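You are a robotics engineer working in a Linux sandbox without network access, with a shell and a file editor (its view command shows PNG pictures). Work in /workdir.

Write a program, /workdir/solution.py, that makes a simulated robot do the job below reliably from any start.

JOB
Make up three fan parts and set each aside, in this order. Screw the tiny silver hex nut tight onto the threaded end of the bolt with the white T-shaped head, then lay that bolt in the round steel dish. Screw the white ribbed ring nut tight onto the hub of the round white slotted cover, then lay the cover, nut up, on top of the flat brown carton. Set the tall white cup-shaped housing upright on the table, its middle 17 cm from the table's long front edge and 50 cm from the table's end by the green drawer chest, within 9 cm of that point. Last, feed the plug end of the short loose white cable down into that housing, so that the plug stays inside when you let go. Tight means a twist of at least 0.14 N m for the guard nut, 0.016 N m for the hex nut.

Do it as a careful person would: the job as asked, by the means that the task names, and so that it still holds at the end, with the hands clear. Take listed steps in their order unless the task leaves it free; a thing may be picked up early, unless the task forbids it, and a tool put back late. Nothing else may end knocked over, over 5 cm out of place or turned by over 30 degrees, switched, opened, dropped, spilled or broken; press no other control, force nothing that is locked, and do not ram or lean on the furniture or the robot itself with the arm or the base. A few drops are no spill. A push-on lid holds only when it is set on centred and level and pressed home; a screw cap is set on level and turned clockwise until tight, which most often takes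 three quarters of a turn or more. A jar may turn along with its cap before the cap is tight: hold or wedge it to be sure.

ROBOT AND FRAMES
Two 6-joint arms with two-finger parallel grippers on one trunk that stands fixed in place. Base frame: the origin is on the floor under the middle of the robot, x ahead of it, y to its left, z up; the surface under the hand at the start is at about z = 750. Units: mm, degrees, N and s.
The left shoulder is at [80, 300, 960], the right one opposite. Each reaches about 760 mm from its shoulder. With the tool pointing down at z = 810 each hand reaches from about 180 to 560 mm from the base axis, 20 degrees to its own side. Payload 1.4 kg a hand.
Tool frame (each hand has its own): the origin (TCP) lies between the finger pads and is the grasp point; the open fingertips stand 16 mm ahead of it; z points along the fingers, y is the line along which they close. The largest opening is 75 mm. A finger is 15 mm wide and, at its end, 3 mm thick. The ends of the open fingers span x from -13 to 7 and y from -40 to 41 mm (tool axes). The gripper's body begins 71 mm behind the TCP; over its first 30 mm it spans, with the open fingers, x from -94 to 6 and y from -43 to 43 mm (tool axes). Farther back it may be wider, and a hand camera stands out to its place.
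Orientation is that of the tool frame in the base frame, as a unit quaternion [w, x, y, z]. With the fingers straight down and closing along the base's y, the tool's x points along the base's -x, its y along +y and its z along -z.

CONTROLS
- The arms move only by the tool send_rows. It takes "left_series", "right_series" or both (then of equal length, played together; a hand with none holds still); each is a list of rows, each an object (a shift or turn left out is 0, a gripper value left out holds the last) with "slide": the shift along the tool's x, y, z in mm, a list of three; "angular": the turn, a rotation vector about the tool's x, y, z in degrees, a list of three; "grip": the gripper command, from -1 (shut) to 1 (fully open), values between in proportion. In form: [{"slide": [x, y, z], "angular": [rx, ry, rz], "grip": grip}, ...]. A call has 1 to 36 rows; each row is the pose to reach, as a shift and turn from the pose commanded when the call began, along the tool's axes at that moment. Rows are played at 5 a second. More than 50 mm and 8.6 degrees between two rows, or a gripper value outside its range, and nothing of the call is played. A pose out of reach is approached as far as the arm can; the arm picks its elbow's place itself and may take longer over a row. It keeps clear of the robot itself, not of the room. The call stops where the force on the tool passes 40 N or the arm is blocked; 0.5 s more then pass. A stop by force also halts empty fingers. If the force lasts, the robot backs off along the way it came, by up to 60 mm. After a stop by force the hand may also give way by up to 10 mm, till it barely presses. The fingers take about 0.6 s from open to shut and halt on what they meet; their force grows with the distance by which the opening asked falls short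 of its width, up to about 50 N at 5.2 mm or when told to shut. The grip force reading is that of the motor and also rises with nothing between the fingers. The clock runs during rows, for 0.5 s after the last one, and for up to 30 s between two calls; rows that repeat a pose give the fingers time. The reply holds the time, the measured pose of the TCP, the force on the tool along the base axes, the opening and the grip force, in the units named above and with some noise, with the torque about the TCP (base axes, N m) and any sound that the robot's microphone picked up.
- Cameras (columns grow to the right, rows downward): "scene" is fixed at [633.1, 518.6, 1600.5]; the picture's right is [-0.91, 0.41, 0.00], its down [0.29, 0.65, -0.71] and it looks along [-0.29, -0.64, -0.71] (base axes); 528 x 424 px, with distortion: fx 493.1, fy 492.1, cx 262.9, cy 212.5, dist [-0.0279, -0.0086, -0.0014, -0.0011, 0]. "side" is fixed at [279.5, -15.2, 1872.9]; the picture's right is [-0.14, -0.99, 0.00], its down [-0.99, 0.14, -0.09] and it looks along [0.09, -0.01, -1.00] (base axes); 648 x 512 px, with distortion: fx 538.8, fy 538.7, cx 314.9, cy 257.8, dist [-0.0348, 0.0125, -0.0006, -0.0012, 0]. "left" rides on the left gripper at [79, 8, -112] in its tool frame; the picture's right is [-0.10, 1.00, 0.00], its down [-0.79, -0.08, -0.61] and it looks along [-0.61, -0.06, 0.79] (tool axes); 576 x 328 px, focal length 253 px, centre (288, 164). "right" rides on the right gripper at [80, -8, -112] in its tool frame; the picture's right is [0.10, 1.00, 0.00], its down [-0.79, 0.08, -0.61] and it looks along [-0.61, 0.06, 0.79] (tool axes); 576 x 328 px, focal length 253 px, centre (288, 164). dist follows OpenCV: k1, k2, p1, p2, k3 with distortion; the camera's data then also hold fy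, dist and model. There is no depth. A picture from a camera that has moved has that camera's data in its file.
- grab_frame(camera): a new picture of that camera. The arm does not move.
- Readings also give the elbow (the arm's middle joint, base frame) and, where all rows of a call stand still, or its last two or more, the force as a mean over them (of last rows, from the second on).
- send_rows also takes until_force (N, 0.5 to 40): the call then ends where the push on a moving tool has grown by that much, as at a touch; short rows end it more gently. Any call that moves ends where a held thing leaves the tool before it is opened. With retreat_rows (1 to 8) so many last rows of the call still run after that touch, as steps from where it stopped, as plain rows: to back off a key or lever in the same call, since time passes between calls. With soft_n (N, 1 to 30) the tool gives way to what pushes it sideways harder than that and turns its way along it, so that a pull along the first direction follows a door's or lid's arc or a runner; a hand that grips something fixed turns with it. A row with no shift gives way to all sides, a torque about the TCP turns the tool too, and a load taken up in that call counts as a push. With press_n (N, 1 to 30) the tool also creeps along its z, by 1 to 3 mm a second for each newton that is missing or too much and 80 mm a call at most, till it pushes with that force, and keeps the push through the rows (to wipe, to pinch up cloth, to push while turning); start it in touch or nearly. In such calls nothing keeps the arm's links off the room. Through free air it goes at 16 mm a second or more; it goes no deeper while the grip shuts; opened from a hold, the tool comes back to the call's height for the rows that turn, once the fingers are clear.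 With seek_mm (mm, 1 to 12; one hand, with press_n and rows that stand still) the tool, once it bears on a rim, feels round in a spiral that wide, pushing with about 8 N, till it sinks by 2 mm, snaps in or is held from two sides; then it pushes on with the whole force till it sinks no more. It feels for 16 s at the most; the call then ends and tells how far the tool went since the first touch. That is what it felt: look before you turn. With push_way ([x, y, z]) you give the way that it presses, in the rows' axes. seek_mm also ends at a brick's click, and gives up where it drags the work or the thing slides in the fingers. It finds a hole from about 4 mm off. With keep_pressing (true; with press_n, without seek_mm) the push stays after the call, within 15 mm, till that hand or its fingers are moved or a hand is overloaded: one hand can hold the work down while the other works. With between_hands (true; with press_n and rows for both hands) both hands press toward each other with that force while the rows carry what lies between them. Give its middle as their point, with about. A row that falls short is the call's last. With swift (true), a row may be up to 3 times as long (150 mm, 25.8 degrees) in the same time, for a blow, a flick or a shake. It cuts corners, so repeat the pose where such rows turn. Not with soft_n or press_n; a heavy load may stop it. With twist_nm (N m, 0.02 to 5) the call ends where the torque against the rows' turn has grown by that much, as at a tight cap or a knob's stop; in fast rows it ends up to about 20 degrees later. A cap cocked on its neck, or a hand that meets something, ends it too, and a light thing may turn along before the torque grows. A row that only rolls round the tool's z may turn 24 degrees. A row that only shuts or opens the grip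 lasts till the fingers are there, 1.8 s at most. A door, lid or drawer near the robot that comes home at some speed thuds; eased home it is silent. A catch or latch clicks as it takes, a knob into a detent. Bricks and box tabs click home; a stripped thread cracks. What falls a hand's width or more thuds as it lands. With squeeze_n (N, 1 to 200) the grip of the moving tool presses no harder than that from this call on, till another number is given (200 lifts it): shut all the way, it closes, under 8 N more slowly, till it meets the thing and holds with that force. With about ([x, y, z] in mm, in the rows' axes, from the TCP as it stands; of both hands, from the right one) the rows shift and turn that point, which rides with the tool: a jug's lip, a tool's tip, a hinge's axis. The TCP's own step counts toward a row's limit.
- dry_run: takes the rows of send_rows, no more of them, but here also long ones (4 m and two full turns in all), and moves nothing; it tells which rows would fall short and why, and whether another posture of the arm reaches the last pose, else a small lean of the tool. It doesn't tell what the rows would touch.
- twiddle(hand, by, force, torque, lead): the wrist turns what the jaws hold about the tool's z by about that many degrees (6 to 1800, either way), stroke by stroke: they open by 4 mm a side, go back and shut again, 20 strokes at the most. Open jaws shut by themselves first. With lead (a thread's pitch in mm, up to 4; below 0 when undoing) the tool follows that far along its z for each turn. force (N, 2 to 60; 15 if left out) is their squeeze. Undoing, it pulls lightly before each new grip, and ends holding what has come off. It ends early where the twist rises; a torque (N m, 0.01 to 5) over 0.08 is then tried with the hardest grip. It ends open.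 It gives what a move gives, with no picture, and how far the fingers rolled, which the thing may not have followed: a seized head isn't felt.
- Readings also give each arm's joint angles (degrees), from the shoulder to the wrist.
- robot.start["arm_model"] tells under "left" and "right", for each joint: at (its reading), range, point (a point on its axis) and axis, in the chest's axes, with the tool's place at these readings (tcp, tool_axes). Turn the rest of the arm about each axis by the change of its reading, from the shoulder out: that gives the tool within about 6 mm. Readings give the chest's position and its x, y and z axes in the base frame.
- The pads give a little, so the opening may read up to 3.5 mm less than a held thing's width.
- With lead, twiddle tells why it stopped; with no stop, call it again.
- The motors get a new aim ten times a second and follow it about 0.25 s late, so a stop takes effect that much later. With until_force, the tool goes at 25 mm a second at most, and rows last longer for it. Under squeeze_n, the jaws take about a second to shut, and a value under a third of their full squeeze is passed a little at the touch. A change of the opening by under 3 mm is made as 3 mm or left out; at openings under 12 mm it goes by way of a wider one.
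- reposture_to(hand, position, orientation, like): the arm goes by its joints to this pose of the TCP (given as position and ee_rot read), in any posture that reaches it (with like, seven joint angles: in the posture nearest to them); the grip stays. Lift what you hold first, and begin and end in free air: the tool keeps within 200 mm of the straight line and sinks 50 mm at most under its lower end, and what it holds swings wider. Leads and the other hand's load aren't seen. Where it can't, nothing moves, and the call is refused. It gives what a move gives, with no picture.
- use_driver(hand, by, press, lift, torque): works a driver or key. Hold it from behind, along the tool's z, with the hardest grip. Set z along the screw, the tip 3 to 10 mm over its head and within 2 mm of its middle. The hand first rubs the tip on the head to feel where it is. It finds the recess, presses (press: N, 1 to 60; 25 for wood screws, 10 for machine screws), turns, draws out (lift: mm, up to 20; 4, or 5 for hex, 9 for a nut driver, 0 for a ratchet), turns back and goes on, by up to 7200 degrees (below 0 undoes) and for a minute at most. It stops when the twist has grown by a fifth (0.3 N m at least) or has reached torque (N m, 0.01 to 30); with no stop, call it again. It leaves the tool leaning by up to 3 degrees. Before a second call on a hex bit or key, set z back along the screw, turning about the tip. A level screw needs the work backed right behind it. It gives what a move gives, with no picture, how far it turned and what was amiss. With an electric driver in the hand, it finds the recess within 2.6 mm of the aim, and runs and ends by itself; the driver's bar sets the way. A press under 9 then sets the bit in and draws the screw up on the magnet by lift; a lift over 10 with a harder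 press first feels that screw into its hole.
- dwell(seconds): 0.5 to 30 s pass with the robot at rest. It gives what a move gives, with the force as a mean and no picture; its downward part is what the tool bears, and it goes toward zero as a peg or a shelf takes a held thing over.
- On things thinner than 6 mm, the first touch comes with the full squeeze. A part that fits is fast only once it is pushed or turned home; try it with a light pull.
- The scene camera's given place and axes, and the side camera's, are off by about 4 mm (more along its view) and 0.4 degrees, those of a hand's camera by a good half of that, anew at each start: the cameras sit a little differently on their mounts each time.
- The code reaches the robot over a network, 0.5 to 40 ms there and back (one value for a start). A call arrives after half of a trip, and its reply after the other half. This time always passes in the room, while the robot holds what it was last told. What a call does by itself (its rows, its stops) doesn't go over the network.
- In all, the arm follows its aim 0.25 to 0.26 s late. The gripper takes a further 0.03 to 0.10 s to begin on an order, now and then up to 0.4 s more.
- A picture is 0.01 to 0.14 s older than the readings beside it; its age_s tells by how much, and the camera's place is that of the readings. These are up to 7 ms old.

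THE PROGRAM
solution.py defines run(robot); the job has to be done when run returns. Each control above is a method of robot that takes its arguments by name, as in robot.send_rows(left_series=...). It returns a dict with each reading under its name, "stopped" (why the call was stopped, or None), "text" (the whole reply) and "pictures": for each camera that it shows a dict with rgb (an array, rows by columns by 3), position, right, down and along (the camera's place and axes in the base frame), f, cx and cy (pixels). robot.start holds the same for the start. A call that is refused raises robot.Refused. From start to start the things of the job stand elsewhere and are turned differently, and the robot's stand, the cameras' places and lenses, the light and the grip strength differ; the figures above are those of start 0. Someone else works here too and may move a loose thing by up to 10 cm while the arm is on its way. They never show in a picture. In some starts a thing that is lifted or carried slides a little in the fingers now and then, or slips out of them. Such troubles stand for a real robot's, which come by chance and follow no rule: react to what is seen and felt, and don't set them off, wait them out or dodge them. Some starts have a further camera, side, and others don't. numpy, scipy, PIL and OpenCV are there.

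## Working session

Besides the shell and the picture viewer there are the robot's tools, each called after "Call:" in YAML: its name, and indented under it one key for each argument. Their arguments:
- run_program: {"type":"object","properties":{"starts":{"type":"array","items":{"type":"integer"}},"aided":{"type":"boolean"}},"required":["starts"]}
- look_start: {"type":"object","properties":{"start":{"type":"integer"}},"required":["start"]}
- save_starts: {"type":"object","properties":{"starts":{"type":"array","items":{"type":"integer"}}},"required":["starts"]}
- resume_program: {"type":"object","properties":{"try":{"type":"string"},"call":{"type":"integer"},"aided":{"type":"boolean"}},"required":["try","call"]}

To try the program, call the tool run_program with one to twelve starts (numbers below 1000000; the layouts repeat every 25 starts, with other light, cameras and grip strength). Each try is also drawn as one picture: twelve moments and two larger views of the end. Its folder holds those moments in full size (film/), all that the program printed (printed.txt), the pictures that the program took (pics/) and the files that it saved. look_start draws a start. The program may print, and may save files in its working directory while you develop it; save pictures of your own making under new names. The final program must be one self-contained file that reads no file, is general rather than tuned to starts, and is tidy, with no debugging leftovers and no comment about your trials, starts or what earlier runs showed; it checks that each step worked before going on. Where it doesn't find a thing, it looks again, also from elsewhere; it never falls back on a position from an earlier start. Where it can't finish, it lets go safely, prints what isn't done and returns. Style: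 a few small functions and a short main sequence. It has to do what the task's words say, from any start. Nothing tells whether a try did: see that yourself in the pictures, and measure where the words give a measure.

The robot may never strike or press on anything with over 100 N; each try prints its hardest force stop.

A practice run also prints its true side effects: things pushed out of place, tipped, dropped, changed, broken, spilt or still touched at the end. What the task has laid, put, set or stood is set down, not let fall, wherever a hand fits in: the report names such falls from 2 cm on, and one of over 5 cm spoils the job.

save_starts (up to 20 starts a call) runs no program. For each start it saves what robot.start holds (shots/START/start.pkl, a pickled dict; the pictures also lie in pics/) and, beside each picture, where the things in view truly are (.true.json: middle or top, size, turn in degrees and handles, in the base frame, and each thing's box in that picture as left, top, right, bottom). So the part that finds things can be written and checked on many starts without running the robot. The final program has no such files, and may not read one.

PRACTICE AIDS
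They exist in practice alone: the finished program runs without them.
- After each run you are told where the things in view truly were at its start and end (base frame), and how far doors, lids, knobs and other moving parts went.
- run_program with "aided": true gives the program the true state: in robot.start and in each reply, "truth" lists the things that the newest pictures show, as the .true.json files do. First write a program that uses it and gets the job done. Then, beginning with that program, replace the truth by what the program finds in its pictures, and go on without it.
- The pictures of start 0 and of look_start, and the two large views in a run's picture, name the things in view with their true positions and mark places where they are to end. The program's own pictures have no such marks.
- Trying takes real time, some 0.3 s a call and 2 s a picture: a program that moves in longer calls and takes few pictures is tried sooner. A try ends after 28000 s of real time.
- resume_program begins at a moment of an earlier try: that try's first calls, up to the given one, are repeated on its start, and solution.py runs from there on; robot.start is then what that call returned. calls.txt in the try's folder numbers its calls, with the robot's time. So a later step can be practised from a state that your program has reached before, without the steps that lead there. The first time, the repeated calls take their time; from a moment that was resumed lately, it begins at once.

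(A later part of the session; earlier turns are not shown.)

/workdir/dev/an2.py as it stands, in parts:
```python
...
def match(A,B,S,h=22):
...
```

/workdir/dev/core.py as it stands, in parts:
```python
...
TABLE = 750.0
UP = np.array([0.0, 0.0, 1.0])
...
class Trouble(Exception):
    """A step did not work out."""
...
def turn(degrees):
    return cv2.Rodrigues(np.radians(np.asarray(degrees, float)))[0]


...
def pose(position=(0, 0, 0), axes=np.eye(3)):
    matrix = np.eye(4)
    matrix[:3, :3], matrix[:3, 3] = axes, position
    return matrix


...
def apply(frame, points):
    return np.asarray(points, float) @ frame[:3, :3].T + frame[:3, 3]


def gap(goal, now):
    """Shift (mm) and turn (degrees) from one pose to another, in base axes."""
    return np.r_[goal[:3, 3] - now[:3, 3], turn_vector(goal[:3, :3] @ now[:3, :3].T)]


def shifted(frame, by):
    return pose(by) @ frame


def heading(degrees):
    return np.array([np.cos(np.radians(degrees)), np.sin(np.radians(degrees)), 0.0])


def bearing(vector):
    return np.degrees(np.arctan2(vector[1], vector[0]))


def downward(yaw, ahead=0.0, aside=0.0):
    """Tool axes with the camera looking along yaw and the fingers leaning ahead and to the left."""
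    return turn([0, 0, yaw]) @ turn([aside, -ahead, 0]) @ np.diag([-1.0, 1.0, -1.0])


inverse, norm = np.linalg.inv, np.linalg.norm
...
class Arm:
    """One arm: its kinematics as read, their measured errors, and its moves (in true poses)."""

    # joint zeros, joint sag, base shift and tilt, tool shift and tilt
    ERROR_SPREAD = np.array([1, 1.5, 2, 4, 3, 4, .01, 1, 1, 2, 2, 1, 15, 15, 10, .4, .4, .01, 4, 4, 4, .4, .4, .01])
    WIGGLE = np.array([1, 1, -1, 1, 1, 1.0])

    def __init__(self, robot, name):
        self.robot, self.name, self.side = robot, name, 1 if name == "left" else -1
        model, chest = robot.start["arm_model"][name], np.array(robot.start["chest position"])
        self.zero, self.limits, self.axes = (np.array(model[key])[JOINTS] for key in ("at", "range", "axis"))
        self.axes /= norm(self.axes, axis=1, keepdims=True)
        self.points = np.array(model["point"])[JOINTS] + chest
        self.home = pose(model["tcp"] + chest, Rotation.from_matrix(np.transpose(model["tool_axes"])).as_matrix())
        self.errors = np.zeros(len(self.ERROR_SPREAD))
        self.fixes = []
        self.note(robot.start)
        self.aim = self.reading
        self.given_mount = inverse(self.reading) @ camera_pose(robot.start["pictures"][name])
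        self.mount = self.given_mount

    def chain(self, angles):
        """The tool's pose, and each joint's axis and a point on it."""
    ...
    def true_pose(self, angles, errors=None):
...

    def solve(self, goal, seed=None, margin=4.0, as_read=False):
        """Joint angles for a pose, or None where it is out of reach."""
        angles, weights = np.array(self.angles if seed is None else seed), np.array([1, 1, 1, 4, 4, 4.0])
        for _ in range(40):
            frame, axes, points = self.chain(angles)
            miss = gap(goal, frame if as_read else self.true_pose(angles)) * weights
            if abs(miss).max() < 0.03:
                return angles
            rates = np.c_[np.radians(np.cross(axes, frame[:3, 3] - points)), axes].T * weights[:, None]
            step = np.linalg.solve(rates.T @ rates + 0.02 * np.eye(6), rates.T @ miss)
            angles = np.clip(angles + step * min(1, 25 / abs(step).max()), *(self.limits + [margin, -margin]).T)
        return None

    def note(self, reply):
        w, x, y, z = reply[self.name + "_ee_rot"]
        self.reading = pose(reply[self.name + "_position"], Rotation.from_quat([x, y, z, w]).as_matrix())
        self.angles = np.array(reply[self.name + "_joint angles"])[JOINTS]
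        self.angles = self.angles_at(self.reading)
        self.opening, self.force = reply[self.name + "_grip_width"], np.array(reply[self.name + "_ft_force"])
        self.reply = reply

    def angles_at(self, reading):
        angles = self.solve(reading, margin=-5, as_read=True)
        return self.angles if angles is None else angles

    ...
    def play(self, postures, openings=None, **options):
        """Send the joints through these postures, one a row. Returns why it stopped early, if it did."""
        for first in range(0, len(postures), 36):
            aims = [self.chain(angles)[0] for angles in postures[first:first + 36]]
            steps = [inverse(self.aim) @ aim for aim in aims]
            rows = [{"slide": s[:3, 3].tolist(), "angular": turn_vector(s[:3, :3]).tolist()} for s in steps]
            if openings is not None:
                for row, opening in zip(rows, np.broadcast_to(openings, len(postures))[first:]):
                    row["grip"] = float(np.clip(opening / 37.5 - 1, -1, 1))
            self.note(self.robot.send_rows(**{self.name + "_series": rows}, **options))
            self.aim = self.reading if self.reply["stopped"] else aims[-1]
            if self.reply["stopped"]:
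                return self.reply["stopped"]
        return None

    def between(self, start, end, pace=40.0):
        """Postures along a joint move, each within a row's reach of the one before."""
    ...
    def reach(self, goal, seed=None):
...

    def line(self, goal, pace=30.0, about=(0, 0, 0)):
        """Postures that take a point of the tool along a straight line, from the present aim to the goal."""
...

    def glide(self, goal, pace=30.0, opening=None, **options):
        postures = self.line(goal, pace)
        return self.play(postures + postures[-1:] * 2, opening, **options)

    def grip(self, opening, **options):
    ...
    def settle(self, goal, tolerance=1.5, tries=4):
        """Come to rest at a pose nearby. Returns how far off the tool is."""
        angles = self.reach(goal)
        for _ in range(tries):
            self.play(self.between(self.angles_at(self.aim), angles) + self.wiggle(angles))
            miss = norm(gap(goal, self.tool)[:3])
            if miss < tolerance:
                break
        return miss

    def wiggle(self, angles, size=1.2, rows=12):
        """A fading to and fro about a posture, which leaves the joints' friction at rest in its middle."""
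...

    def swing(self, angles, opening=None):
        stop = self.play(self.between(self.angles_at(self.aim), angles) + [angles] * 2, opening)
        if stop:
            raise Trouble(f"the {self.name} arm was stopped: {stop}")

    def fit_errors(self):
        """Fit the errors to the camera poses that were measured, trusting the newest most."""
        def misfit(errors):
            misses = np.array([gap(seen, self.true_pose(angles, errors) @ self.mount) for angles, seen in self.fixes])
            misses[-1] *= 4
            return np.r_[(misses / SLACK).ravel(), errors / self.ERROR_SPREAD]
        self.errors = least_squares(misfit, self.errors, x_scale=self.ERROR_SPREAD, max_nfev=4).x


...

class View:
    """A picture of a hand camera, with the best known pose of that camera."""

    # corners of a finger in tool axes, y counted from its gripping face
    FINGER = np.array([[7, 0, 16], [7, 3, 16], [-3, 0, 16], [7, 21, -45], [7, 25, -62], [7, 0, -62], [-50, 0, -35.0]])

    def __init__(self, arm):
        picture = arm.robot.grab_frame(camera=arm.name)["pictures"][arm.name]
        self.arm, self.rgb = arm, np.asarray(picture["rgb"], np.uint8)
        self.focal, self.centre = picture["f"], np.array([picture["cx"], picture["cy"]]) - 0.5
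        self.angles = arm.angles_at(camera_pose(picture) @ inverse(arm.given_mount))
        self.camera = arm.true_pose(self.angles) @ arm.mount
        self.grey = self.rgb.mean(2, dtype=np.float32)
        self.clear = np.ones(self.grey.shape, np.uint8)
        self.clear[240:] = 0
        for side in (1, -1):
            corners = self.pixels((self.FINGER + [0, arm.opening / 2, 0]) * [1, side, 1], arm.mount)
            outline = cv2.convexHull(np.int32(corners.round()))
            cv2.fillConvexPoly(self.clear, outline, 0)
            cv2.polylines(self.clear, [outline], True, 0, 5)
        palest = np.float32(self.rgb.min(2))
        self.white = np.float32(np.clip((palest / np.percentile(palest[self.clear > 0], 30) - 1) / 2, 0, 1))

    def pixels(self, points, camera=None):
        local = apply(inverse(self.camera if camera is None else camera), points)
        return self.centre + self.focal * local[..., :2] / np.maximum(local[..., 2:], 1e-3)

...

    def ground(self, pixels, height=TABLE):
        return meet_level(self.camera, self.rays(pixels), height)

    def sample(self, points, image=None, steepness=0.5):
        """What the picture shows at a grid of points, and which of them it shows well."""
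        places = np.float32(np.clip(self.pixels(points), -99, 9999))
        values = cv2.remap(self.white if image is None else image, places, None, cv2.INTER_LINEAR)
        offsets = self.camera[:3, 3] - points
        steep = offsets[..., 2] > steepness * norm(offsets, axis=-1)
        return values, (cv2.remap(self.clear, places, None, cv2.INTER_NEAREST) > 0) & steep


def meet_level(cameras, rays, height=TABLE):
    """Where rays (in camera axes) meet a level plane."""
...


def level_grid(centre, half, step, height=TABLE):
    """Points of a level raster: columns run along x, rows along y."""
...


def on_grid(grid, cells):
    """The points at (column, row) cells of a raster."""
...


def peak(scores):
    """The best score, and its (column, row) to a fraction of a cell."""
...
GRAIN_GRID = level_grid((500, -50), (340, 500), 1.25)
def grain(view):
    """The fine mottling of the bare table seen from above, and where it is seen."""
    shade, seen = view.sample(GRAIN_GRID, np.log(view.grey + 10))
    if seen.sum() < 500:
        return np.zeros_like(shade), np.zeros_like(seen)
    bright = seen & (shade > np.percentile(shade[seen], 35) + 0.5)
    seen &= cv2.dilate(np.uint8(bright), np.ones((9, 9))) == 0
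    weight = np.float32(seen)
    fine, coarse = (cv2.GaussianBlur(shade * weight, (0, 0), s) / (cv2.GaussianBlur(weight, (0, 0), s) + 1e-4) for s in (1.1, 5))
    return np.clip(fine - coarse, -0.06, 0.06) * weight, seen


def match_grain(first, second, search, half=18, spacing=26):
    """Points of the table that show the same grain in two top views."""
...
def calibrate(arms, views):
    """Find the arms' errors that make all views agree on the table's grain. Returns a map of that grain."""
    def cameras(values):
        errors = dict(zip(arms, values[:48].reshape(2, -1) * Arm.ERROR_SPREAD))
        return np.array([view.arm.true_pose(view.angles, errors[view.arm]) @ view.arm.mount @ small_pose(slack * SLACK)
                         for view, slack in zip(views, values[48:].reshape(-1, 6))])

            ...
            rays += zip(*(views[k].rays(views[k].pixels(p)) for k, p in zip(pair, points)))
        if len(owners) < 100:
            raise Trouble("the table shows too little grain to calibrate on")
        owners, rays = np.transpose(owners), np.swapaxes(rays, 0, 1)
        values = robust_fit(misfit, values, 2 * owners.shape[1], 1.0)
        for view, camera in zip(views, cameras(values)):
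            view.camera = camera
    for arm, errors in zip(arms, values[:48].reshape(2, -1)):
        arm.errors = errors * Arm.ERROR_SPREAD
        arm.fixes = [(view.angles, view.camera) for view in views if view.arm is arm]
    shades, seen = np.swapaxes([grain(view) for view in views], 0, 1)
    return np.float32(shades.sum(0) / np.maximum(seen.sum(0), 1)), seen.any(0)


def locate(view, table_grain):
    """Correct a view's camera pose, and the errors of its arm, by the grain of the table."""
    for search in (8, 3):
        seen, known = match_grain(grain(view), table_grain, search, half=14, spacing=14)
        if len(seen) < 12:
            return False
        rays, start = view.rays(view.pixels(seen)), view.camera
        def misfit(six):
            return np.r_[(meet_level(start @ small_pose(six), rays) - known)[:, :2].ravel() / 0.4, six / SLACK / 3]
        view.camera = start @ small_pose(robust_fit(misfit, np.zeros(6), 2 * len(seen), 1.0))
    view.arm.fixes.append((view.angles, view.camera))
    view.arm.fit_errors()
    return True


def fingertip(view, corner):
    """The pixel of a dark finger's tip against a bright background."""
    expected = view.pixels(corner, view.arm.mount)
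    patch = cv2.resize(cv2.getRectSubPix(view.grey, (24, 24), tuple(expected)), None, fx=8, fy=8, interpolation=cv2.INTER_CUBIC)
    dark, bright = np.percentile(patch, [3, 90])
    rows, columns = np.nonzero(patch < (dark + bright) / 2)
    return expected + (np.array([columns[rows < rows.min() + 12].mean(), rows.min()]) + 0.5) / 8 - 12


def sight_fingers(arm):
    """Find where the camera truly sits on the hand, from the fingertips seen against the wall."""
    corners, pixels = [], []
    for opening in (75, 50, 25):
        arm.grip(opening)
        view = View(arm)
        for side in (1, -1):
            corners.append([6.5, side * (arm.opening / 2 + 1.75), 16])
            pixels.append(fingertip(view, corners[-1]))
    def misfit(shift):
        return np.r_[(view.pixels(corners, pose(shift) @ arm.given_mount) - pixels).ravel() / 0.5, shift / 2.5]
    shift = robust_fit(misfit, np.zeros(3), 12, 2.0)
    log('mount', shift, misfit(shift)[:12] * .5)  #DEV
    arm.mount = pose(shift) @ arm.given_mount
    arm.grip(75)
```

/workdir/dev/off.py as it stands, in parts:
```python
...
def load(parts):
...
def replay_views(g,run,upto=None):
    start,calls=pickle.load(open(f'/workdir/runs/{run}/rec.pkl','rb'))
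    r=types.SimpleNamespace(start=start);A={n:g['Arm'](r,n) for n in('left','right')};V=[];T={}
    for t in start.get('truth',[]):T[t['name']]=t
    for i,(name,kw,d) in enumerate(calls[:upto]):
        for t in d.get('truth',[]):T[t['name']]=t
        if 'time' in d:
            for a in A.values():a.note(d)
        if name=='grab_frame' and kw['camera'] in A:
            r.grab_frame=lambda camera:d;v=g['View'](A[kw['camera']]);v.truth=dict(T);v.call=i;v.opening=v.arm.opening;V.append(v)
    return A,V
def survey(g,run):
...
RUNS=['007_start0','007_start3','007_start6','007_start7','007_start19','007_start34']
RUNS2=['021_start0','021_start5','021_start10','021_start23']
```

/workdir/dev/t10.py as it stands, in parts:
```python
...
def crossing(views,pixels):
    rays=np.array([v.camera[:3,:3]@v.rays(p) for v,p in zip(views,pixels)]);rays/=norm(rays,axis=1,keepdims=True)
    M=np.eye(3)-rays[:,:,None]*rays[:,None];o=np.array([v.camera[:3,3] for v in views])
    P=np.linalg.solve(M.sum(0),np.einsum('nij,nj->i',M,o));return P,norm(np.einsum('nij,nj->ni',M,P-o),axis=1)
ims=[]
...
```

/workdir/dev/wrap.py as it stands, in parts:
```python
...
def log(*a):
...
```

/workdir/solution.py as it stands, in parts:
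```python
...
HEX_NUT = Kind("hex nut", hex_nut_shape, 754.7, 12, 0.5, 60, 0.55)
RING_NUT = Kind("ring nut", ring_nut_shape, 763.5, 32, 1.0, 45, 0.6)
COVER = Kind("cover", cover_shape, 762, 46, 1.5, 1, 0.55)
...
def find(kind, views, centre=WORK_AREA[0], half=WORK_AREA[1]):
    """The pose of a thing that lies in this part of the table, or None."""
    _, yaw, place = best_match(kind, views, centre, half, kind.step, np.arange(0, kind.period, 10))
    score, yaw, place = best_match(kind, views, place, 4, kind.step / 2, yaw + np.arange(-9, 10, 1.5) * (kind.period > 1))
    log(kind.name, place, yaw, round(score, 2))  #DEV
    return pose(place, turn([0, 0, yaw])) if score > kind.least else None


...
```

View /workdir/v/a.png

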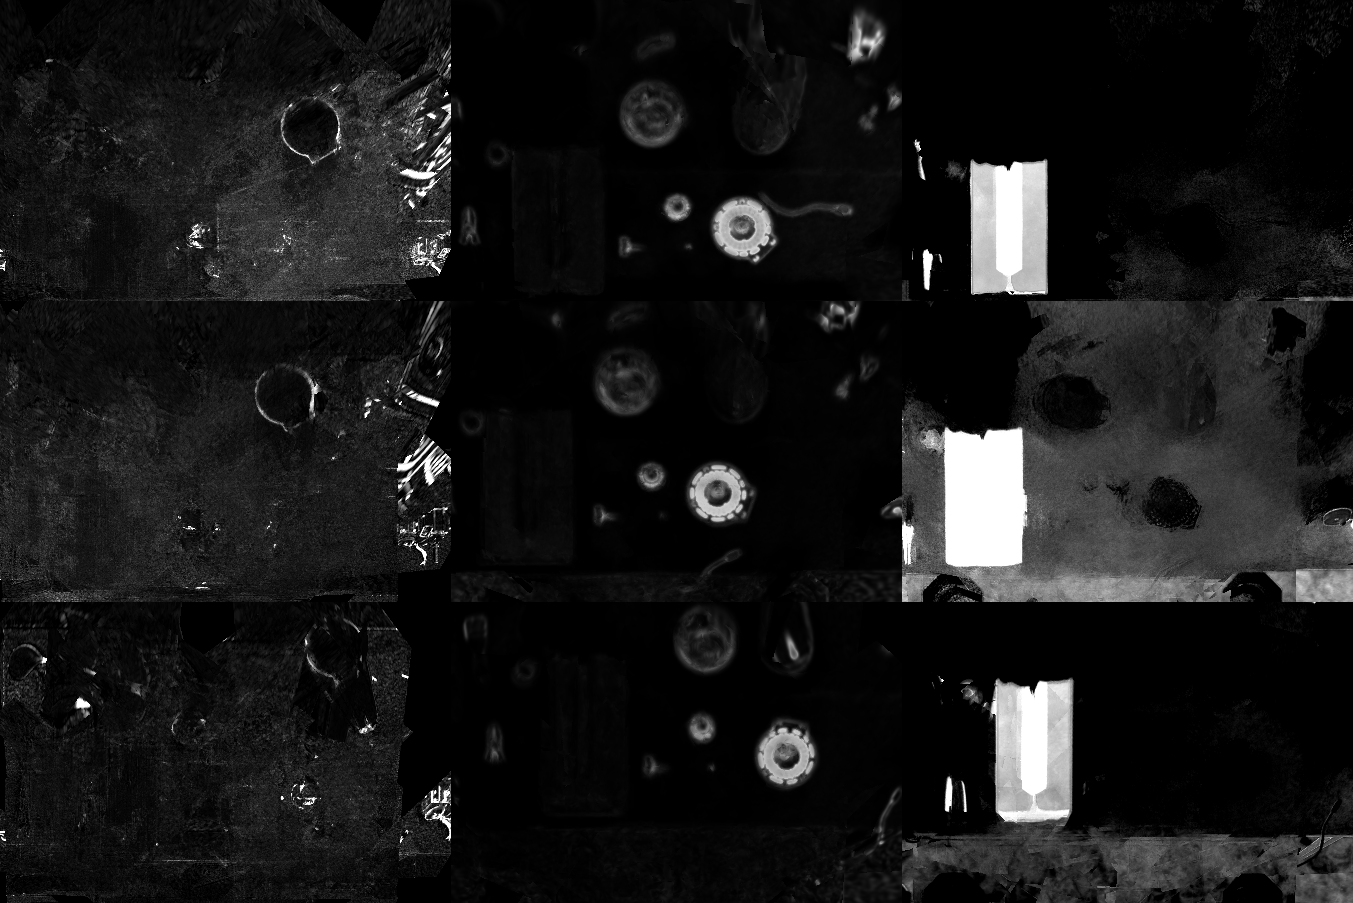

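```bash
cd /workdir/dev; cp core.py core_old.py; cp see.py see_old.py; python3 - <<'E'
s=open('core.py').read()
old=s[s.index("        palest = np.float32(self.rgb.min(2))"):s.index("    def pixels(self")]
s=s.replace(old,'''        self.layers = picture_layers(self.rgb, self.clear > 0)

''')
s=s.replace('''    def sample(self, points, image=None, steepness=0.5):
        """What the picture shows at a grid of points, and which of them it shows well."""''','''    def sample(self, points, layer, steepness=0.5):
        """What a layer of the picture shows at a grid of points, and which of them it shows well."""''')
s=s.replace("cv2.remap(self.white if image is None else image, places","cv2.remap(self.layers[layer], places")
s=s.replace("view.sample(GRAIN_GRID, np.log(view.grey + 10))",'view.sample(GRAIN_GRID, "shade")')
s=s.replace('''class View:
''','''def picture_layers(rgb, clear):
    """Maps of a picture in which one sort of thing stands out."""
    shade, palest = np.log(rgb.mean(2, dtype=np.float32) + 10), np.float32(rgb.min(2))
    colour = np.log(cv2.GaussianBlur(np.float32(rgb), (0, 0), 0.7) + 10)
    white = np.clip((palest / np.percentile(palest[clear], 30) - 1) / 2, 0, 1)
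    ridges = cv2.dilate(cv2.morphologyEx(shade, cv2.MORPH_TOPHAT, np.ones((5, 5))), np.ones((2, 2)))
    holes = cv2.GaussianBlur(cv2.morphologyEx(shade, cv2.MORPH_BLACKHAT, np.ones((9, 9))), (0, 0), 2)
    layers = {"shade": shade, "white": white, "ridges": np.minimum(ridges / 0.35, 1),
              "slots": np.minimum(holes / 0.2, 1) * cv2.GaussianBlur(white, (0, 0), 3),
              "brown": np.clip(colour @ [1.5, 0, -1.5], 0, 1), "green": colour @ [-0.75, 1, -0.25]}
    return {name: np.float32(layer) for name, layer in layers.items()}


class View:
''')
s=s.replace("        self.grey = self.rgb.mean(2, dtype=np.float32)\n        self.clear = np.ones(self.grey.shape, np.uint8)","        self.clear = np.ones(self.rgb.shape[:2], np.uint8)")
s=s.replace("cv2.getRectSubPix(view.grey, (24, 24), tuple(expected))",'cv2.getRectSubPix(np.exp(view.layers["shade"]), (24, 24), tuple(expected))')
s=s.replace('''    def ground(self, pixels, height=TABLE):
        return meet_level(self.camera, self.rays(pixels), height)

''','')
open('core.py','w').write(s)
E
cat > see.py <<'E'
# ---------------------------------------------------------------- finding things

def band(value, low, high):
    return (low < value) & (value < high)


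def bolt_shape(x, y, radius, angle):
    head = (abs(y) < 16.5) & band(x + 0.15 * abs(y), -4.5, 7.5)
    return np.maximum(head, 0.6 * ((abs(y) < 2.7) & band(x, 0, 37)))


def hex_nut_shape(x, y, radius, angle):
    return 0.8 * ((radius > 2.6) & (radius * np.cos(np.radians((angle + 30) % 60 - 30)) < 5))


def ring_nut_shape(x, y, radius, angle):
    ribs = band(radius, 13.5, 23.5) & (radius * abs(np.sin(np.radians((angle + 22.5) % 45 - 22.5))) < 1.2)
    return np.maximum(band(radius, 13.5, 18) | ribs, 0.5 * band(radius, 13.5, 23))


def cover_shape(x, y, radius, angle):
    return band(radius, 22, 47) + 0.6 * band(radius, 47, 58) + 0.5 * (radius <= 22)


def dish_shape(x, y, radius, angle):
    return 0.5 * (radius < 59) + 0.15 * band(radius, 55, 59)


def housing_shape(x, y, radius, angle):
    return 0.7 * (abs(np.where(abs(angle) < 25, x - 63.5, radius - 58)) < 2)


def carton_shape(x, y, radius, angle):
    return 0.5 * ((abs(x) < 135) & (abs(y) < 75))


def plug_shape(x, y, radius, angle):
    return (abs(y) < np.interp(x, [-19, -18, -11, -10, 10, 16], [-1, 4, 4, 5.5, 5.5, 2])) * np.where(x < -10, 0.6, 1)


# A shape is drawn in the level plane at `height`, `half` a side wide, and repeats every `period` degrees.
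# A thing's bulk is a box with rounded corners: half length, half width, radius, top.
Kind = namedtuple("Kind", "name shape layer height half step period least bulk")
BOLT = Kind("bolt", bolt_shape, "white", 761, 42, 1.0, 360, 0.55, (0, 0, 20, 762))
HEX_NUT = Kind("hex nut", hex_nut_shape, "white", 754.7, 12, 0.5, 60, 0.65, (0, 0, 6, 755))
RING_NUT = Kind("ring nut", ring_nut_shape, "white", 763.5, 32, 1.0, 45, 0.6, (0, 0, 25, 764))
COVER = Kind("cover", cover_shape, "slots", 762, 75, 1.5, 1, 0.7, (0, 0, 70, 782))
DISH = Kind("dish", dish_shape, "white", 768, 72, 2.0, 1, 0.6, (0, 0, 59, 770))
HOUSING = Kind("housing", housing_shape, "ridges", 898, 72, 1.5, 360, 0.3, (0, 0, 66, 912))
CARTON = Kind("carton", carton_shape, "brown", 800, 160, 4.0, 180, 0.6, (135, 75, 0, 800))
PLUG = Kind("plug", plug_shape, "white", 754, 30, 1.0, 360, 0.7, (0, 0, 20, 756))

WORK_AREA = (490, -60), (330, 500)


def top_view(views, grid, layer):
    """What most of the views show at the points of a raster, and which points any of them shows."""
    samples = [view.sample(grid, layer, 0.3 if grid[0, 0, 2] > 790 else 0.45) for view in views]
    counts = np.sum([seen for _, seen in samples], 0)
    ordered = np.sort([np.where(seen, values, np.inf) for values, seen in samples], 0)
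    middle = np.take_along_axis(ordered, np.maximum(counts - 1, 0)[None] // 2, 0)[0]
    return np.float32(np.where(counts > 0, middle, 0)), np.float32(counts > 0)


def template(kind, yaw, step):
    cells = np.ceil(kind.half / step)
    fine = (np.arange(6 * cells + 3) - 3 * cells - 1) * step / 3
    x, y, _ = np.moveaxis(np.dstack([*np.meshgrid(fine, fine), np.zeros((len(fine),) * 2)]) @ turn([0, 0, yaw]), 2, 0)
    shade = np.float32(kind.shape(x, y, np.hypot(x, y), np.degrees(np.arctan2(y, x))))
    return cv2.GaussianBlur(shade, (0, 0), max(2.1 / step, 1.5))[1::3, 1::3].copy()


def best_match(kind, views, centre, half, step, yaws):
    """Score, yaw and place of the best likeness to a shape, counting only what the views show."""
    grid = level_grid(centre[:2], np.add(half, kind.half), step, kind.height)
    image, seen = top_view(views, grid, kind.layer)
    def sums(values, pattern):
        return cv2.matchTemplate(values, pattern, cv2.TM_CCORR)
    window = np.ones_like(template(kind, 0, step))
    count = np.maximum(sums(seen, window), 1)
    mean = sums(image, window) / count
    spread = np.maximum(sums(image ** 2, window) - count * mean ** 2, 1e-4 * window.size)
    matches = []
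    for yaw in yaws:
        pattern = template(kind, yaw, step)
        total, energy = sums(seen, pattern), sums(seen, pattern ** 2)
        common, own = sums(image, pattern) - mean * total, np.maximum(energy - total ** 2 / count, 1e-2)
        shown = np.minimum(count / window.size, energy / (pattern ** 2).sum())
        score, cell = peak(common / np.sqrt(own * spread) * np.clip(common / own / 0.3, 0, 1) * np.minimum(shown / 0.7, 1))
        matches.append((score, yaw, on_grid(grid, cell + len(pattern) // 2)))
    return max(matches, key=lambda match: match[0])


def find(kind, views, centre=WORK_AREA[0], half=WORK_AREA[1]):
    """The pose of a thing that lies in this part of the table, or None."""
    _, yaw, place = best_match(kind, views, centre, half, kind.step, np.arange(0, kind.period, 10))
    yaws = yaw + np.arange(-9, 10, 1.5) if kind.period > 1 else [0]
    score, yaw, place = best_match(kind, views, place, 4 * kind.step, kind.step / 2, yaws)
    log(kind.name, place, yaw, round(score, 2))  #DEV
    return pose(place, turn([0, 0, yaw])) if score > kind.least else None


def table_corner(views):
    """The x of the table's front edge and the y of its end by the drawer chest."""
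    def edge(grid, layer, sign, limit):
        image, seen = top_view(views, grid, layer)
        rise = np.clip(sign * (image[:, 3:] - image[:, :-3]), -limit, limit) * seen[:, 3:] * seen[:, :-3]
        return on_grid(grid, [np.convolve(rise.mean(0), [1, 2, 1], "same").argmax() + 1.5, 0])
    front = edge(level_grid((280, -50), (170, 350), 2), "white", -1, 0.3)[0]
    end = edge(level_grid((front + 160, 490), (140, 170), 2).swapaxes(0, 1).copy(), "green", 1, 0.04)[1]
    return front, end


def follow_cable(views, plug, front):
    """Points of the cable, 5 mm apart, from the plug to its other end or to the table's edge."""
    grid = level_grid(plug[:2, 3], 230, 1, TABLE + 2)
    image = cv2.GaussianBlur(top_view(views, grid, "white")[0], (0, 0), 1)
    def shade(points):
        return cv2.remap(image, np.float32(points - grid[0, 0])[None, :, :2].copy(), None, cv2.INTER_LINEAR).mean()
    def strength(start, way):
        points, aside = start + np.outer([2, 4, 6, 8, 10], heading(way)), 5 * heading(way + 90)
        return shade(points) - (shade(points + aside) + shade(points - aside)) / 2
    points, way = [apply(plug, [15, 0, -2])], bearing(plug[:3, 0])
    while len(points) < 40 and points[-1][0] > front + 12:
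        best, way = max((strength(points[-1], way + bend), way + bend) for bend in range(-24, 25, 3))
        if best < 0.12:
            break
        points.append(points[-1] + 5 * heading(way))
    return np.array(points)


def shank_pixels(view, ends):
    """Where a picture shows the two ends of the bolt's shank, which stands out by its greenish sheen."""
    expected = view.pixels(ends)
    corner = np.int32(expected.mean(0)) - 50
    green = cv2.getRectSubPix(view.layers["green"], (101, 101), (corner + 50.0).tolist())
    pixels = np.dstack(np.mgrid[:101, :101][::-1]) + corner
    radii = 2.75 * view.focal / norm(ends - view.camera[:3, 3], axis=1)
    def rod(four):
        a, b = four.reshape(2, 2)
        part = np.clip((pixels - a) @ (b - a) / norm(b - a) ** 2, 0, 1)
        outside = norm(pixels - a - part[..., None] * (b - a), axis=-1) - np.interp(part, [0, 1], radii)
        return np.float32(np.clip(0.5 - outside / 2.5, 0, 1))
    score, cell = peak(cv2.matchTemplate(green, rod(expected)[28:-28, 36:-36], cv2.TM_CCOEFF_NORMED))
    if score < 0.5:
        raise Trouble("the bolt's shank is not to be seen")
    start = (expected + cell - (36, 28)).ravel()
    near = cv2.dilate(rod(start), np.ones((9, 9))) > 0
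    def misfit(four):
        shade = rod(four)[near]
        return np.polyval(np.polyfit(shade, green[near], 1), shade) - green[near]
    return least_squares(misfit, start, diff_step=1e-4).x.reshape(2, 2)


def crossing(views, pixels, weights):
    """The point nearest to the rays of these pixels."""
    rays = np.array([view.camera[:3, :3] @ view.rays(pixel) for view, pixel in zip(views, pixels)])
    rays /= norm(rays, axis=1, keepdims=True)
    across = (np.eye(3) - rays[:, :, None] * rays[:, None]) * np.reshape(weights, (-1, 1, 1))
    return np.linalg.solve(across.sum(0), np.einsum("nij,nj->i", across, [view.camera[:3, 3] for view in views]))
E
cat > t16.py <<'E'
from off import *
g=load('core,see');S=[];g['log']=lambda *a:S.append(a);globals().update(g)
N={BOLT:'wing bolt',HEX_NUT:'hex nut',RING_NUT:'guard nut',COVER:'front cover',DISH:'steel screw dish',HOUSING:'motor cowl',CARTON:'flat carton',PLUG:'cable plug'}
for run in RUNS2+RUNS:
    A,V=survey(g,run);T=V[-1].truth;t=time.time();S.clear()
    for k in N:find(k,V)
    off=S[1][1][:2]-T['hex nut']['centre'][:2];fr,en=table_corner(V);o=np.array(T['flat carton']['centre'][:2])-[350,190]+off
    print(run,'%.0fs'%(time.time()-t),'edge %.0f %.0f'%(fr-o[0]-190,en-o[1]-450),*['| %s %.0f,%.0f y%.0f %.2f'%(k.name[:4],*(s[1][:2]-off-T[N[k]]['centre'][:2]),s[2],s[3]) for k,s in zip(N,S)],len(follow_cable(V,pose(S[-1][1],turn([0,0,S[-1][2]])),fr)))
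E
python3 t16.py
```

```text
Traceback (most recent call last):
  File "/workdir/dev/t16.py", line 8, in <module>
    print(run,'%.0fs'%(time.time()-t),'edge %.0f %.0f'%(fr-o[0]-190,en-o[1]-450),*['| %s %.0f,%.0f y%.0f %.2f'%(k.name[:4],*(s[1][:2]-off-T[N[k]]['centre'][:2]),s[2],s[3]) for k,s in zip(N,S)],len(follow_cable(V,pose(S[-1][1],turn([0,0,S[-1][2]])),fr)))
                                                                                                                                          ~~~~~~~^^^^^^^^^^
KeyError: 'centre'
```

```bash
cd /workdir/dev; sed -i "s/T\[N\[k\]\]\['centre'\]/T[N[k]].get('centre',T[N[k]].get('top'))/" t16.py; python3 t16.py
```

```text
021_start0 13s edge 0 -5 | bolt -1,15 y268 0.95 | hex  0,0 y0 0.99 | ring -2,-0 y0 0.86 | cove 3,4 y0 0.89 | dish -1,1 y0 0.91 | hous 3,4 y206 0.65 | cart -5,-2 y0 0.91 | plug 1,4 y82 0.93 35
021_start5 13s edge 1 -7 | bolt -2,14 y267 0.95 | hex  0,0 y4 0.97 | ring -1,-0 y0 0.86 | cove 1,6 y0 0.91 | dish -1,1 y0 0.91 | hous 3,4 y213 0.62 | cart -9,-4 y0 0.92 | plug 1,3 y117 0.98 9
021_start10 13s edge 0 -7 | bolt -1,15 y267 0.96 | hex  0,0 y3 0.98 | ring -1,-1 y0 0.86 | cove 1,6 y0 0.86 | dish -1,-1 y0 0.90 | hous 2,3 y208 0.64 | cart -8,-2 y0 0.92 | plug -2,4 y104 0.96 35
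021_start23 13s edge -3 -8 | bolt -1,14 y267 0.95 | hex  0,0 y58 0.96 | ring -2,-0 y0 0.81 | cove 4,3 y0 0.90 | dish -2,-0 y0 0.90 | hous 1,4 y212 0.58 | cart -14,-3 y0 0.91 | plug 1,2 y4 0.97 36
007_start0 8s edge 2 -9 | bolt -1,14 y267 0.94 | hex  0,0 y0 0.99 | ring -2,-1 y0 0.82 | cove 3,4 y0 0.90 | dish -2,-1 y0 0.93 | hous 1,4 y206 0.67 | cart -5,-3 y0 0.88 | plug -1,5 y82 0.94 35
007_start3 9s edge -8 -7 | bolt 1,15 y266 0.96 | hex  0,0 y54 0.95 | ring -1,-2 y0 0.79 | cove -3,-3 y0 0.89 | dish -1,-5 y0 0.89 | hous -0,-1 y206 0.60 | cart -10,-5 y0 0.82 | plug 40,-363 y-3 0.86 40
007_start6 9s edge -6 -9 | bolt -1,14 y263 0.94 | hex  0,0 y1 0.98 | ring -1,-1 y0 0.79 | cove -7,4 y0 0.90 | dish -2,-1 y0 0.90 | hous 0,4 y46 0.47 | cart -14,-2 y2 0.89 | plug -3,6 y147 0.98 12
007_start7 9s edge 1 -8 | bolt 0,14 y267 0.90 | hex  0,0 y4 0.98 | ring -2,-1 y0 0.86 | cove 2,5 y0 0.89 | dish -1,-2 y0 0.90 | hous -95,-207 y310 0.27 | cart -4,-2 y0 0.91 | plug -32,636 y77 0.81 1
007_start19 9s edge 1 -9 | bolt -0,14 y266 0.94 | hex  0,0 y2 0.96 | ring -1,-1 y0 0.87 | cove -3,-4 y0 0.91 | dish -1,-2 y0 0.92 | hous 1,2 y206 0.67 | cart -6,-5 y0 0.86 | plug -5,0 y240 0.96 35
007_start34 9s edge 3 -10 | bolt -0,14 y266 0.96 | hex  0,0 y58 0.96 | ring -2,-1 y0 0.83 | cove -8,1 y0 0.90 | dish -2,-2 y0 0.91 | hous 0,3 y206 0.52 | cart -10,-4 y0 0.84 | plug 183,786 y192 0.83 9
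```

```bash
cd /workdir/dev
sed -n '/^def run/,$p' e8.py | tail -45; python3 - <<'E'
from off import *
g=load('core,see');globals().update(g)
A,V=replay_views(g,'021_start0',2);a=A['right'];print(a.limits.T,a.zero,a.points,a.axes,a.home)
st,calls=pickle.load(open('../runs/019_start19/rec.pkl','rb'))
for n,k,d in calls[-12:]:print(n,{a:b for a,b in k.items() if 'series' not in a},d.get('stopped'))
print(calls[-1][2].keys())
E
```

```text
[[-148.  -88.    2.  -88.    2. -118.]
 [ 173.  118.  175.   88.  178.  118.]] [ 0.23 26.81 93.5  59.64 90.42 -0.22] [[  59.9 -300.1  919.1]
 [  79.9 -300.   960. ]
 [ 199.  -299.5 1195.6]
 [ 440.8 -298.5 1123.7]
 [ 480.3 -298.4 1049.8]
 [ 440.8 -298.8 1014.5]] [[ 0.    0.    1.  ]
 [-0.    1.    0.  ]
 [-0.    1.    0.  ]
 [-0.    1.    0.  ]
 [-1.   -0.   -0.  ]
 [ 0.   -0.01 -1.  ]] [[  -1.     -0.01    0.    396.9 ]
 [  -0.01    1.     -0.01 -300.1 ]
 [  -0.     -0.01   -1.    883.4 ]
 [   0.      0.      0.      1.  ]]
send_rows {} None
send_rows {} None
send_rows {'squeeze_n': 15} None
send_rows {'twist_nm': 0.02} stopped in row 7 (right hand): the torque grew by the amount asked; the commanded pose is now the measured one
grab_frame {'camera': 'left'} None
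grab_frame {'camera': 'right'} None
send_rows {} None
send_rows {} None
send_rows {'squeeze_n': 15} None
send_rows {'twist_nm': 0.02} stopped in row 2 (right hand): the torque grew by the amount asked; the commanded pose is now the measured one
grab_frame {'camera': 'left'} None
grab_frame {'camera': 'right'} None
dict_keys(['stopped', 'text', 'taken', 'truth', 'pictures'])
```

```bash
cd /workdir/dev; tail -48 e8.py; python3 - <<'E'
import pickle
st,calls=pickle.load(open('../runs/019_start19/rec.pkl','rb'))
print(calls[-3][2]['text']); print([k for k in calls[-3][2]])
E
```

```text
    for r in(-60,-20,20,60,100):
        R.play(R.line(np_(-9,r),about=N));st(r)
    for h in(0,6,12):
        R.glide(np_(h,100),2);st(h)
    log(R.reply['text'])

    def both_note(d):
        L.note(d);R.note(d)
    R.glide(np_(-2,100),3);R.settle(np_(-2,100),9,1);both_note(R.reply);st('neutral')

    N=(2,0,13)
    def go(h,r): return nutpose(h,r,P+gap(L.tool,L0)[:3]*0+[1,.5,0],N)
    def s2(t):
        L.note(R.reply);e=inverse(go(0,0)@pose(N))@R.tool@pose(N);n,b=tr('hex nut'),tr('wing bolt')
        log(t,e[:3,3],round(bearing(e[:3,0])),'L',gap(L.tool,L0)[:3],R.opening,R.reply['right_grip_force'],'M',round(float(np.array(R.reply['right_moment'])@R.tool[:3,2]),3),round(norm(np.subtract(n[0],b[0])),1),n[1],b[1],{k:v for k,v in R.reply.items() if k not in('text','truth','pictures','time') and not k.startswith(('left','right','chest')) and v})
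    h=-1.5
    for k in range(9):
        R.grip(20)
        r0=r if k else 100;q=R.trace([go(h,a) for a in np.linspace(r0,-80,26)[1:]]);R.play(q+R.wiggle(q[-1],.8,8));s2('back')
        R.grip(0,squeeze_n=15);View(R);s2('shut')
        h-=.5
        stop=R.play(R.trace([go(h,a) for a in np.linspace(-80,100,31)[1:]]),twist_nm=.02);both(L,R);s2('turned');r=bearing((inverse(go(0,0))@R.tool)[:3,0])
    for k in range(24):
        q=R.trace([go(h,a) for a in np.linspace(r,-80,10)[1:]]);R.grip(25);R.play(q+q[-1:]*2,swift=True);s2('back')
        R.grip(0,squeeze_n=15)
        h-=.5
        stop=R.play(R.trace([go(h,a) for a in np.linspace(-80,100,23)[1:]]),twist_nm=.02);s2('turned');r=bearing((inverse(go(0,0))@R.tool)[:3,0])
        if stop or k%4==3:both(L,R)
        if stop:log(R.reply['text'][:300]);break
    R.grip(25);q=R.trace([go(h,a) for a in np.linspace(r,-70,6)[1:]]);R.play(q+R.wiggle(q[-1],.8,8));s2('back')
    R.grip(0,squeeze_n=200);s2('shut')
    for a in list(range(-65,-19,5))+list(range(-10,101,10)):
        R.play(R.trace([go(h,b) for b in (a-4,a,a,a)]));s2(a);log('      ',np.array(R.reply['left_moment'])@R.tool[:3,2],round(bearing((inverse(L0)@L.tool)[1:3,1]),2))
    both(L,R)
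    r=100;h-=.5
    for k in range(20):
        R.grip(25);q=R.trace([go(h,a) for a in np.linspace(r,-80,23)[1:]]);R.play(q+R.wiggle(q[-1],.8,4))
        R.grip(0,squeeze_n=15);s2('shut')
        h-=.5
        stop=R.play(R.trace([go(h,a) for a in np.linspace(-80,100,23)[1:]]),twist_nm=.02);s2('turned');r=bearing((inverse(go(0,0))@R.tool)[:3,0])
        if stop or k%4==3:both(L,R)
        if stop and k>1 and last:break
        last=stop
    R.grip(25);q=R.trace([go(h,a) for a in np.linspace(r,-93,4)[1:]]);R.play(q+R.wiggle(q[-1],.8,8));s2('back')
    R.grip(0,squeeze_n=200);s2('shut')
    for a in list(range(-89,-48,4))+list(range(-40,61,10)):
        R.play(R.trace([go(h,b) for b in (a-3,a,a,a)]));s2(a);log('      ',round(np.array(R.reply['left_moment'])@R.tool[:3,2],3),round(bearing((inverse(L0)@L.tool)[1:3,1]),2))
    both(L,R)
time: 668.0
left_position: [261.8, -116.3, 850.8]
left_ee_rot: [0.504, 0.43, 0.682, -0.311]
left_ft_force: [-0.1, 0.4, 1.0]
left_moment: [-0.08, 0.02, -0.03]
left_grip_width: 31.6
left_grip_force: 59.0
left_joint angles: [64.3, 27.5, 0.0, 141.8, -62.0, 90.3, -0.4]
left_elbow: [122.0, 172.2, 1194.0]
right_position: [262.3, -154.9, 905.1]
right_ee_rot: [-0.037, 0.856, -0.492, -0.153]
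right_ft_force: [3.3, 1.6, 0.0]
right_moment: [-0.07, -0.04, 0.02]
right_grip_width: 10.9
right_grip_force: 25.0
right_joint angles: [33.6, 1.6, 0.0, 119.1, 63.4, 72.3, -87.3]
right_elbow: [83.1, -285.1, 1223.9]
right joints allow a turn about the tool's z of: [220.0, -30.0]
chest position: [0.1, 0.1, 959.8]
chest axes: [[1.0, 0.0, 0.0], [0.0, 1.0, 0.0], [0.0, 0.0, 1.0]]
stopped in row 2 (right hand): the torque grew by the amount asked; the commanded pose is now the measured one
['stopped', 'text', 'time', 'left_position', 'left_ee_rot', 'left_ft_force', 'left_moment', 'left_grip_width', 'left_grip_force', 'left_joint angles', 'left_elbow', 'right_position', 'right_ee_rot', 'right_ft_force', 'right_moment', 'right_grip_width', 'right_grip_force', 'right_joint angles', 'right_elbow', "right joints allow a turn about the tool's z of", 'chest position', 'chest axes', 'stopped in row 2 (right hand)', 'truth', 'pictures']
```

```bash
cd /workdir/dev; python3 - <<'E'
s=open('core.py').read()
def rep(a,b):
    global s
    assert a in s,a
    s=s.replace(a,b)
rep('''    WIGGLE = np.array([1, 1, -1, 1, 1, 1.0])

    def __init__(self, robot, name):
        self.robot, self.name, self.side = robot, name, 1 if name == "left" else -1
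''','''    USUAL_ERRORS = np.r_[np.zeros(6), 0, -.3, -.2, -1.7, -2.2, -.3, 0, 0, -5, 0, 0, 0, -1.7, .3, -1.9, 0, 0, 0]
    WIGGLE = np.array([1, 1, -1, 1, 1, 1.0])
    # spheres (x, y, z, radius; tool axes) round the gripper's body and camera, and round its fingers
    BODY = np.array([[-22, 0, -100, 42], [-62, 0, -100, 42], [-44, 0, -160, 46], [79, 0, -112, 28], [35, 0, -130, 30.0]])
    FINGERS = np.array([[0, 25, 0, 17], [0, -25, 0, 17], [-20, 0, -42, 40.0]])

    def __init__(self, bench, name):
        robot = self.robot = bench.robot
        self.bench, self.name, self.side = bench, name, 1 if name == "left" else -1
''')
rep('''        self.errors = np.zeros(len(self.ERROR_SPREAD))
        self.fixes = []
''','''        self.limits[2, 0] = 28  # never a nearly straight elbow
        self.errors, self.fixes, self.load = self.USUAL_ERRORS, [], None
''')
rep('''        angles, weights = np.array(self.angles if seed is None else seed), np.array([1, 1, 1, 4, 4, 4.0])
        for _ in range(40):''','''        angles = np.array([self.outward(goal), 40, 90, 30, 90, 0] if seed is None else seed)
        weights = np.array([1, 1, 1, 4, 4, 4.0])
        for _ in range(18):''')
rep('''    def solve(self''','''    def outward(self, place):
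        return bearing(place[:3, 3] - self.points[0])

    def solve(self''')
rep("self.solve(reading, margin=-5, as_read=True)","self.solve(reading, self.angles, margin=-5, as_read=True)")
rep('''            self.note(self.robot.send_rows(**{self.name + "_series": rows}, **options))
            self.aim = self.reading if self.reply["stopped"] else aims[-1]
            if self.reply["stopped"]:
                return self.reply["stopped"]
''','''            reply = self.robot.send_rows(**{self.name + "_series": rows}, **options)
            for arm in self.bench.arms:
                arm.note(reply)
            self.aim = self.reading if reply["stopped"] else aims[-1]
            if reply["stopped"]:
                log('stop', self.name, reply["stopped"])  #DEV
                return reply["stopped"]
''')
rep("        self.reply = reply\n","        self.reply = reply  #DEV\n")
rep('''        postures = self.line(goal, pace)
        return self.play(postures + postures[-1:] * 2, opening, **options)
''','''        postures = self.line(goal, pace)
        self.follow(postures + postures[-1:] * 2, opening, **options)
''')
rep('''    def glide(self''','''    def follow(self, postures, opening=None, **options):
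        stop = self.play(postures, opening, **options)
        if stop:
            raise Trouble(f"the {self.name} arm {stop}")

    def glide(self''')
rep("            self.play(self.between(self.angles_at(self.aim), angles) + self.wiggle(angles))","            self.follow(self.between(self.angles_at(self.aim), angles, 15) + self.wiggle(angles))")
old=s[s.index("    def swing(self"):s.index("    def fit_errors")]
rep(old,'''    def spheres(self, angles, whole=True):
        """Spheres that stand for the arm; if whole, also for its fingers and what they hold."""
        hand = np.vstack([self.BODY, self.FINGERS, *([self.load.bulk] if self.load else [])]) if whole else self.BODY
        forearm = np.linspace(*self.chain(angles)[2][2:4], 5)
        return np.vstack([np.c_[apply(self.true_pose(angles), hand[:, :3]), hand[:, 3]], np.c_[forearm, [42] * 5]])

    def clearance(self, angles, whole=True):
        spheres = self.spheres(angles, whole)
        return (self.bench.room(spheres[:, :3]) - spheres[:, 3]).min()

    def travel(self, goal, opening=None):
        """Go to a pose by the joints, with the arm raised on the way as far as it takes to clear everything."""
        start, end = self.angles_at(self.aim), self.reach(goal)
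        other = next(arm for arm in self.bench.arms if arm is not self)
        others = other.spheres(other.angles)
        def room(angles):
            own = self.spheres(angles)[:, None]
            return min(self.clearance(angles), (norm(own[..., :3] - others[:, :3], axis=2) - own[..., 3] - others[:, 3]).min())
        enough, routes = min(30, room(start) - 3, room(end) - 3), []
        for rise, fall in ((0, 0), (8, 8), (16, 0), (0, 16), (16, 16), (26, 26), (38, 38)):
            stations = [start, start - [0, rise, 0, 0, 0, 0], end - [0, fall, 0, 0, 0, 0], end]
            route = [angles for a, b in zip(stations, stations[1:]) for angles in self.between(a, b)]
            routes.append((min(map(room, route)), route))
            if routes[-1][0] > enough:
                break
        least, route = max(routes, key=lambda entry: entry[0])
        if least < enough: log('tight route', self.name, least, enough)  #DEV
        self.follow(route + [end] * 2, opening)

''')
rep("errors / self.ERROR_SPREAD]","(errors - self.USUAL_ERRORS) / self.ERROR_SPREAD]")
rep("errors = dict(zip(arms, values[:48].reshape(2, -1) * Arm.ERROR_SPREAD))","errors = dict(zip(arms, Arm.USUAL_ERRORS + values[:48].reshape(2, -1) * Arm.ERROR_SPREAD))")
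rep("arm.errors = errors * Arm.ERROR_SPREAD","arm.errors = Arm.USUAL_ERRORS + errors * Arm.ERROR_SPREAD")
rep("(cv2.remap(self.clear, places, None, cv2.INTER_NEAREST) > 0) & steep",'(cv2.remap(self.clear, places, None, cv2.INTER_NEAREST) > 0) & steep & on_table')
rep("        return values, (cv2.remap","        on_table = points[..., 0] > self.arm.bench.front + 3\n        return values, (cv2.remap")
rep('''def locate(view, table_grain):
    """Correct a view's camera pose, and the errors of its arm, by the grain of the table."""
    for search in (8, 3):
        seen, known = match_grain(grain(view), table_grain, search, half=14, spacing=14)
        if len(seen) < 12:
            return False
''','''def located_view(arm):
    """A new picture; the table's grain in it corrects its camera pose and the errors of the arm."""
    view = View(arm)
    for search in (8, 3):
        seen, known = match_grain(grain(view), arm.bench.grain, search, half=14, spacing=14)
        if len(seen) < 12:
            log('not located')  #DEV
            return view
''')
rep('''    view.arm.fixes.append((view.angles, view.camera))
    view.arm.fit_errors()
    return True
''','''    log('located', len(seen), gap(view.camera, arm.true_pose(view.angles) @ arm.mount))  #DEV
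    arm.fixes.append((view.angles, view.camera))
    arm.fit_errors()
    return view
''')
rep("    log('mount', shift, misfit(shift)[:12] * .5)  #DEV\n","")
open('core.py','w').write(s)
s=open('off.py').read()
rep("A={n:g['Arm'](r,n) for n in('left','right')}","b=types.SimpleNamespace(robot=r,front=0);A={n:g['Arm'](b,n) for n in('left','right')}")
open('off.py','w').write(s)
s=open('see.py').read()
rep('''# A shape is drawn in the level plane at `height`, `half` a side wide, and repeats every `period` degrees.
# A thing's bulk is a box with rounded corners: half length, half width, radius, top.
''','''def nut_face_shape(x, y, radius, angle):
    return 0.5 * band(radius, 3.0, 4.5)


# A shape is drawn in the level plane at `height`, `half` a side wide, and repeats every `period` degrees.
# A thing's bulk is a box with rounded corners: half length, half width, radius, top.
''')
rep('360, 0.7, (0, 0, 20, 756))\n','360, 0.87, (0, 0, 20, 756))\nNUT_FACE = Kind("hex nut\'s face", nut_face_shape, "shade", 755, 5.5, 0.25, 1, 0.2, None)\n')
rep("max(2.1 / step, 1.5)","np.clip(2.1 / step, 1.5, 5)")
open('see.py','w').write(s)
E
cat > move.py <<'E'
# ---------------------------------------------------------------- the bench and the things on it

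# x, y (for the left arm), z, yaw, lean ahead, lean aside
SURVEY = [(300, 300, 965, 0, 0, 0), (250, 330, 965, -85, 0, 0), (330, 130, 965, -90, 0, 10), (260, 110, 965, -10, 0, 0),
          (340, 160, 965, 60, 0, -10), (430, 140, 965, 10, 15, -15), (420, 330, 965, -80, 0, 20), (200, 150, 965, -40, 0, 10),
          (280, 200, 920, -25, 0, 35), (250, 130, 920, -40, 0, -35), (400, 60, 965, -120, 0, 50), (400, 60, 965, 45, 0, -50),
          (220, 100, 955, -60, -15, 0), (400, 200, 1040, -15, 25, 0)]


def park(arm):
    arm.travel(pose([230, arm.side * 420, 965], downward(arm.side * 30)))


def survey_views(arm, stations, picture):
    views = []
    for x, y, z, yaw, ahead, aside in stations:
        frame = pose([x, arm.side * y, z], downward(arm.side * yaw, ahead, arm.side * aside))
        if arm.solve(frame) is not None:
            arm.travel(frame)
            views.append(picture(arm))
    park(arm)
    return views


class Bench:
    """The two arms, the table's edges, and the places where the things were last seen."""

    def __init__(self, robot):
        self.robot, self.places, self.front, self.end, self.cable = robot, {}, 0, None, np.zeros((0, 3))
        self.arms = self.left, self.right = Arm(self, "left"), Arm(self, "right")

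    def survey(self):
        for arm in self.arms:
            arm.glide(shifted(arm.tool, 80 * UP))
            arm.travel(pose([480, arm.side * 300, 1000], downward(0, 60)))
            sight_fingers(arm)
            park(arm)
        views = survey_views(self.right, SURVEY, View) + survey_views(self.left, SURVEY, View)
        self.grain = calibrate(self.arms, views)
        self.front, self.end = table_corner(views)
        log('edges', self.front, self.end)  #DEV
        for kind in (BOLT, HEX_NUT, RING_NUT, COVER, DISH, HOUSING, CARTON, PLUG):
            place = find(kind, views)
            if place is not None:
                self.places[kind] = place
        if PLUG in self.places:
            self.cable = follow_cable(views, self.places[PLUG], self.front)

    def room(self, points, without=None):
        """How far points are from the table and the things on it."""
        distances = [points[:, 2] - TABLE]
        for kind, place in self.places.items():
            if kind is not without:
                (x, y, z), (length, width, radius, top) = abs(apply(inverse(place), points)).T, kind.bulk
                aside = np.hypot(np.maximum(x - length, 0), np.maximum(y - width, 0)) - radius
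                above = points[:, 2] - (top + place[2, 3] - kind.height)
                distances.append(np.hypot(np.maximum(aside, 0), np.maximum(above, 0)))
        return np.min(distances, 0)

    def spots(self, kind, wish, within=300):
        """Free places on the table for a thing, the nearest to a wished one first."""
        points = level_grid(wish[:2], within, 10, kind.height).reshape(-1, 3)
        room = self.room(points * [1, 1, 0] + [0, 0, TABLE + 200], kind, ) if False else None
        return points

    def place_of(self, kind):
        """Where a thing was last seen; if it has not been, a search of the whole table."""
        for arm in self.arms[::-1]:
            if kind not in self.places and not arm.load:
                park(self.left if arm is self.right else self.right)
                place = find(kind, survey_views(arm, SURVEY[:8] + SURVEY[-1:], located_view))
                if place is not None:
                    self.places[kind] = place
        if kind not in self.places:
            raise Trouble(f"the {kind.name} is not to be found")
        return self.places[kind]
E
```

```text
(no output)
```

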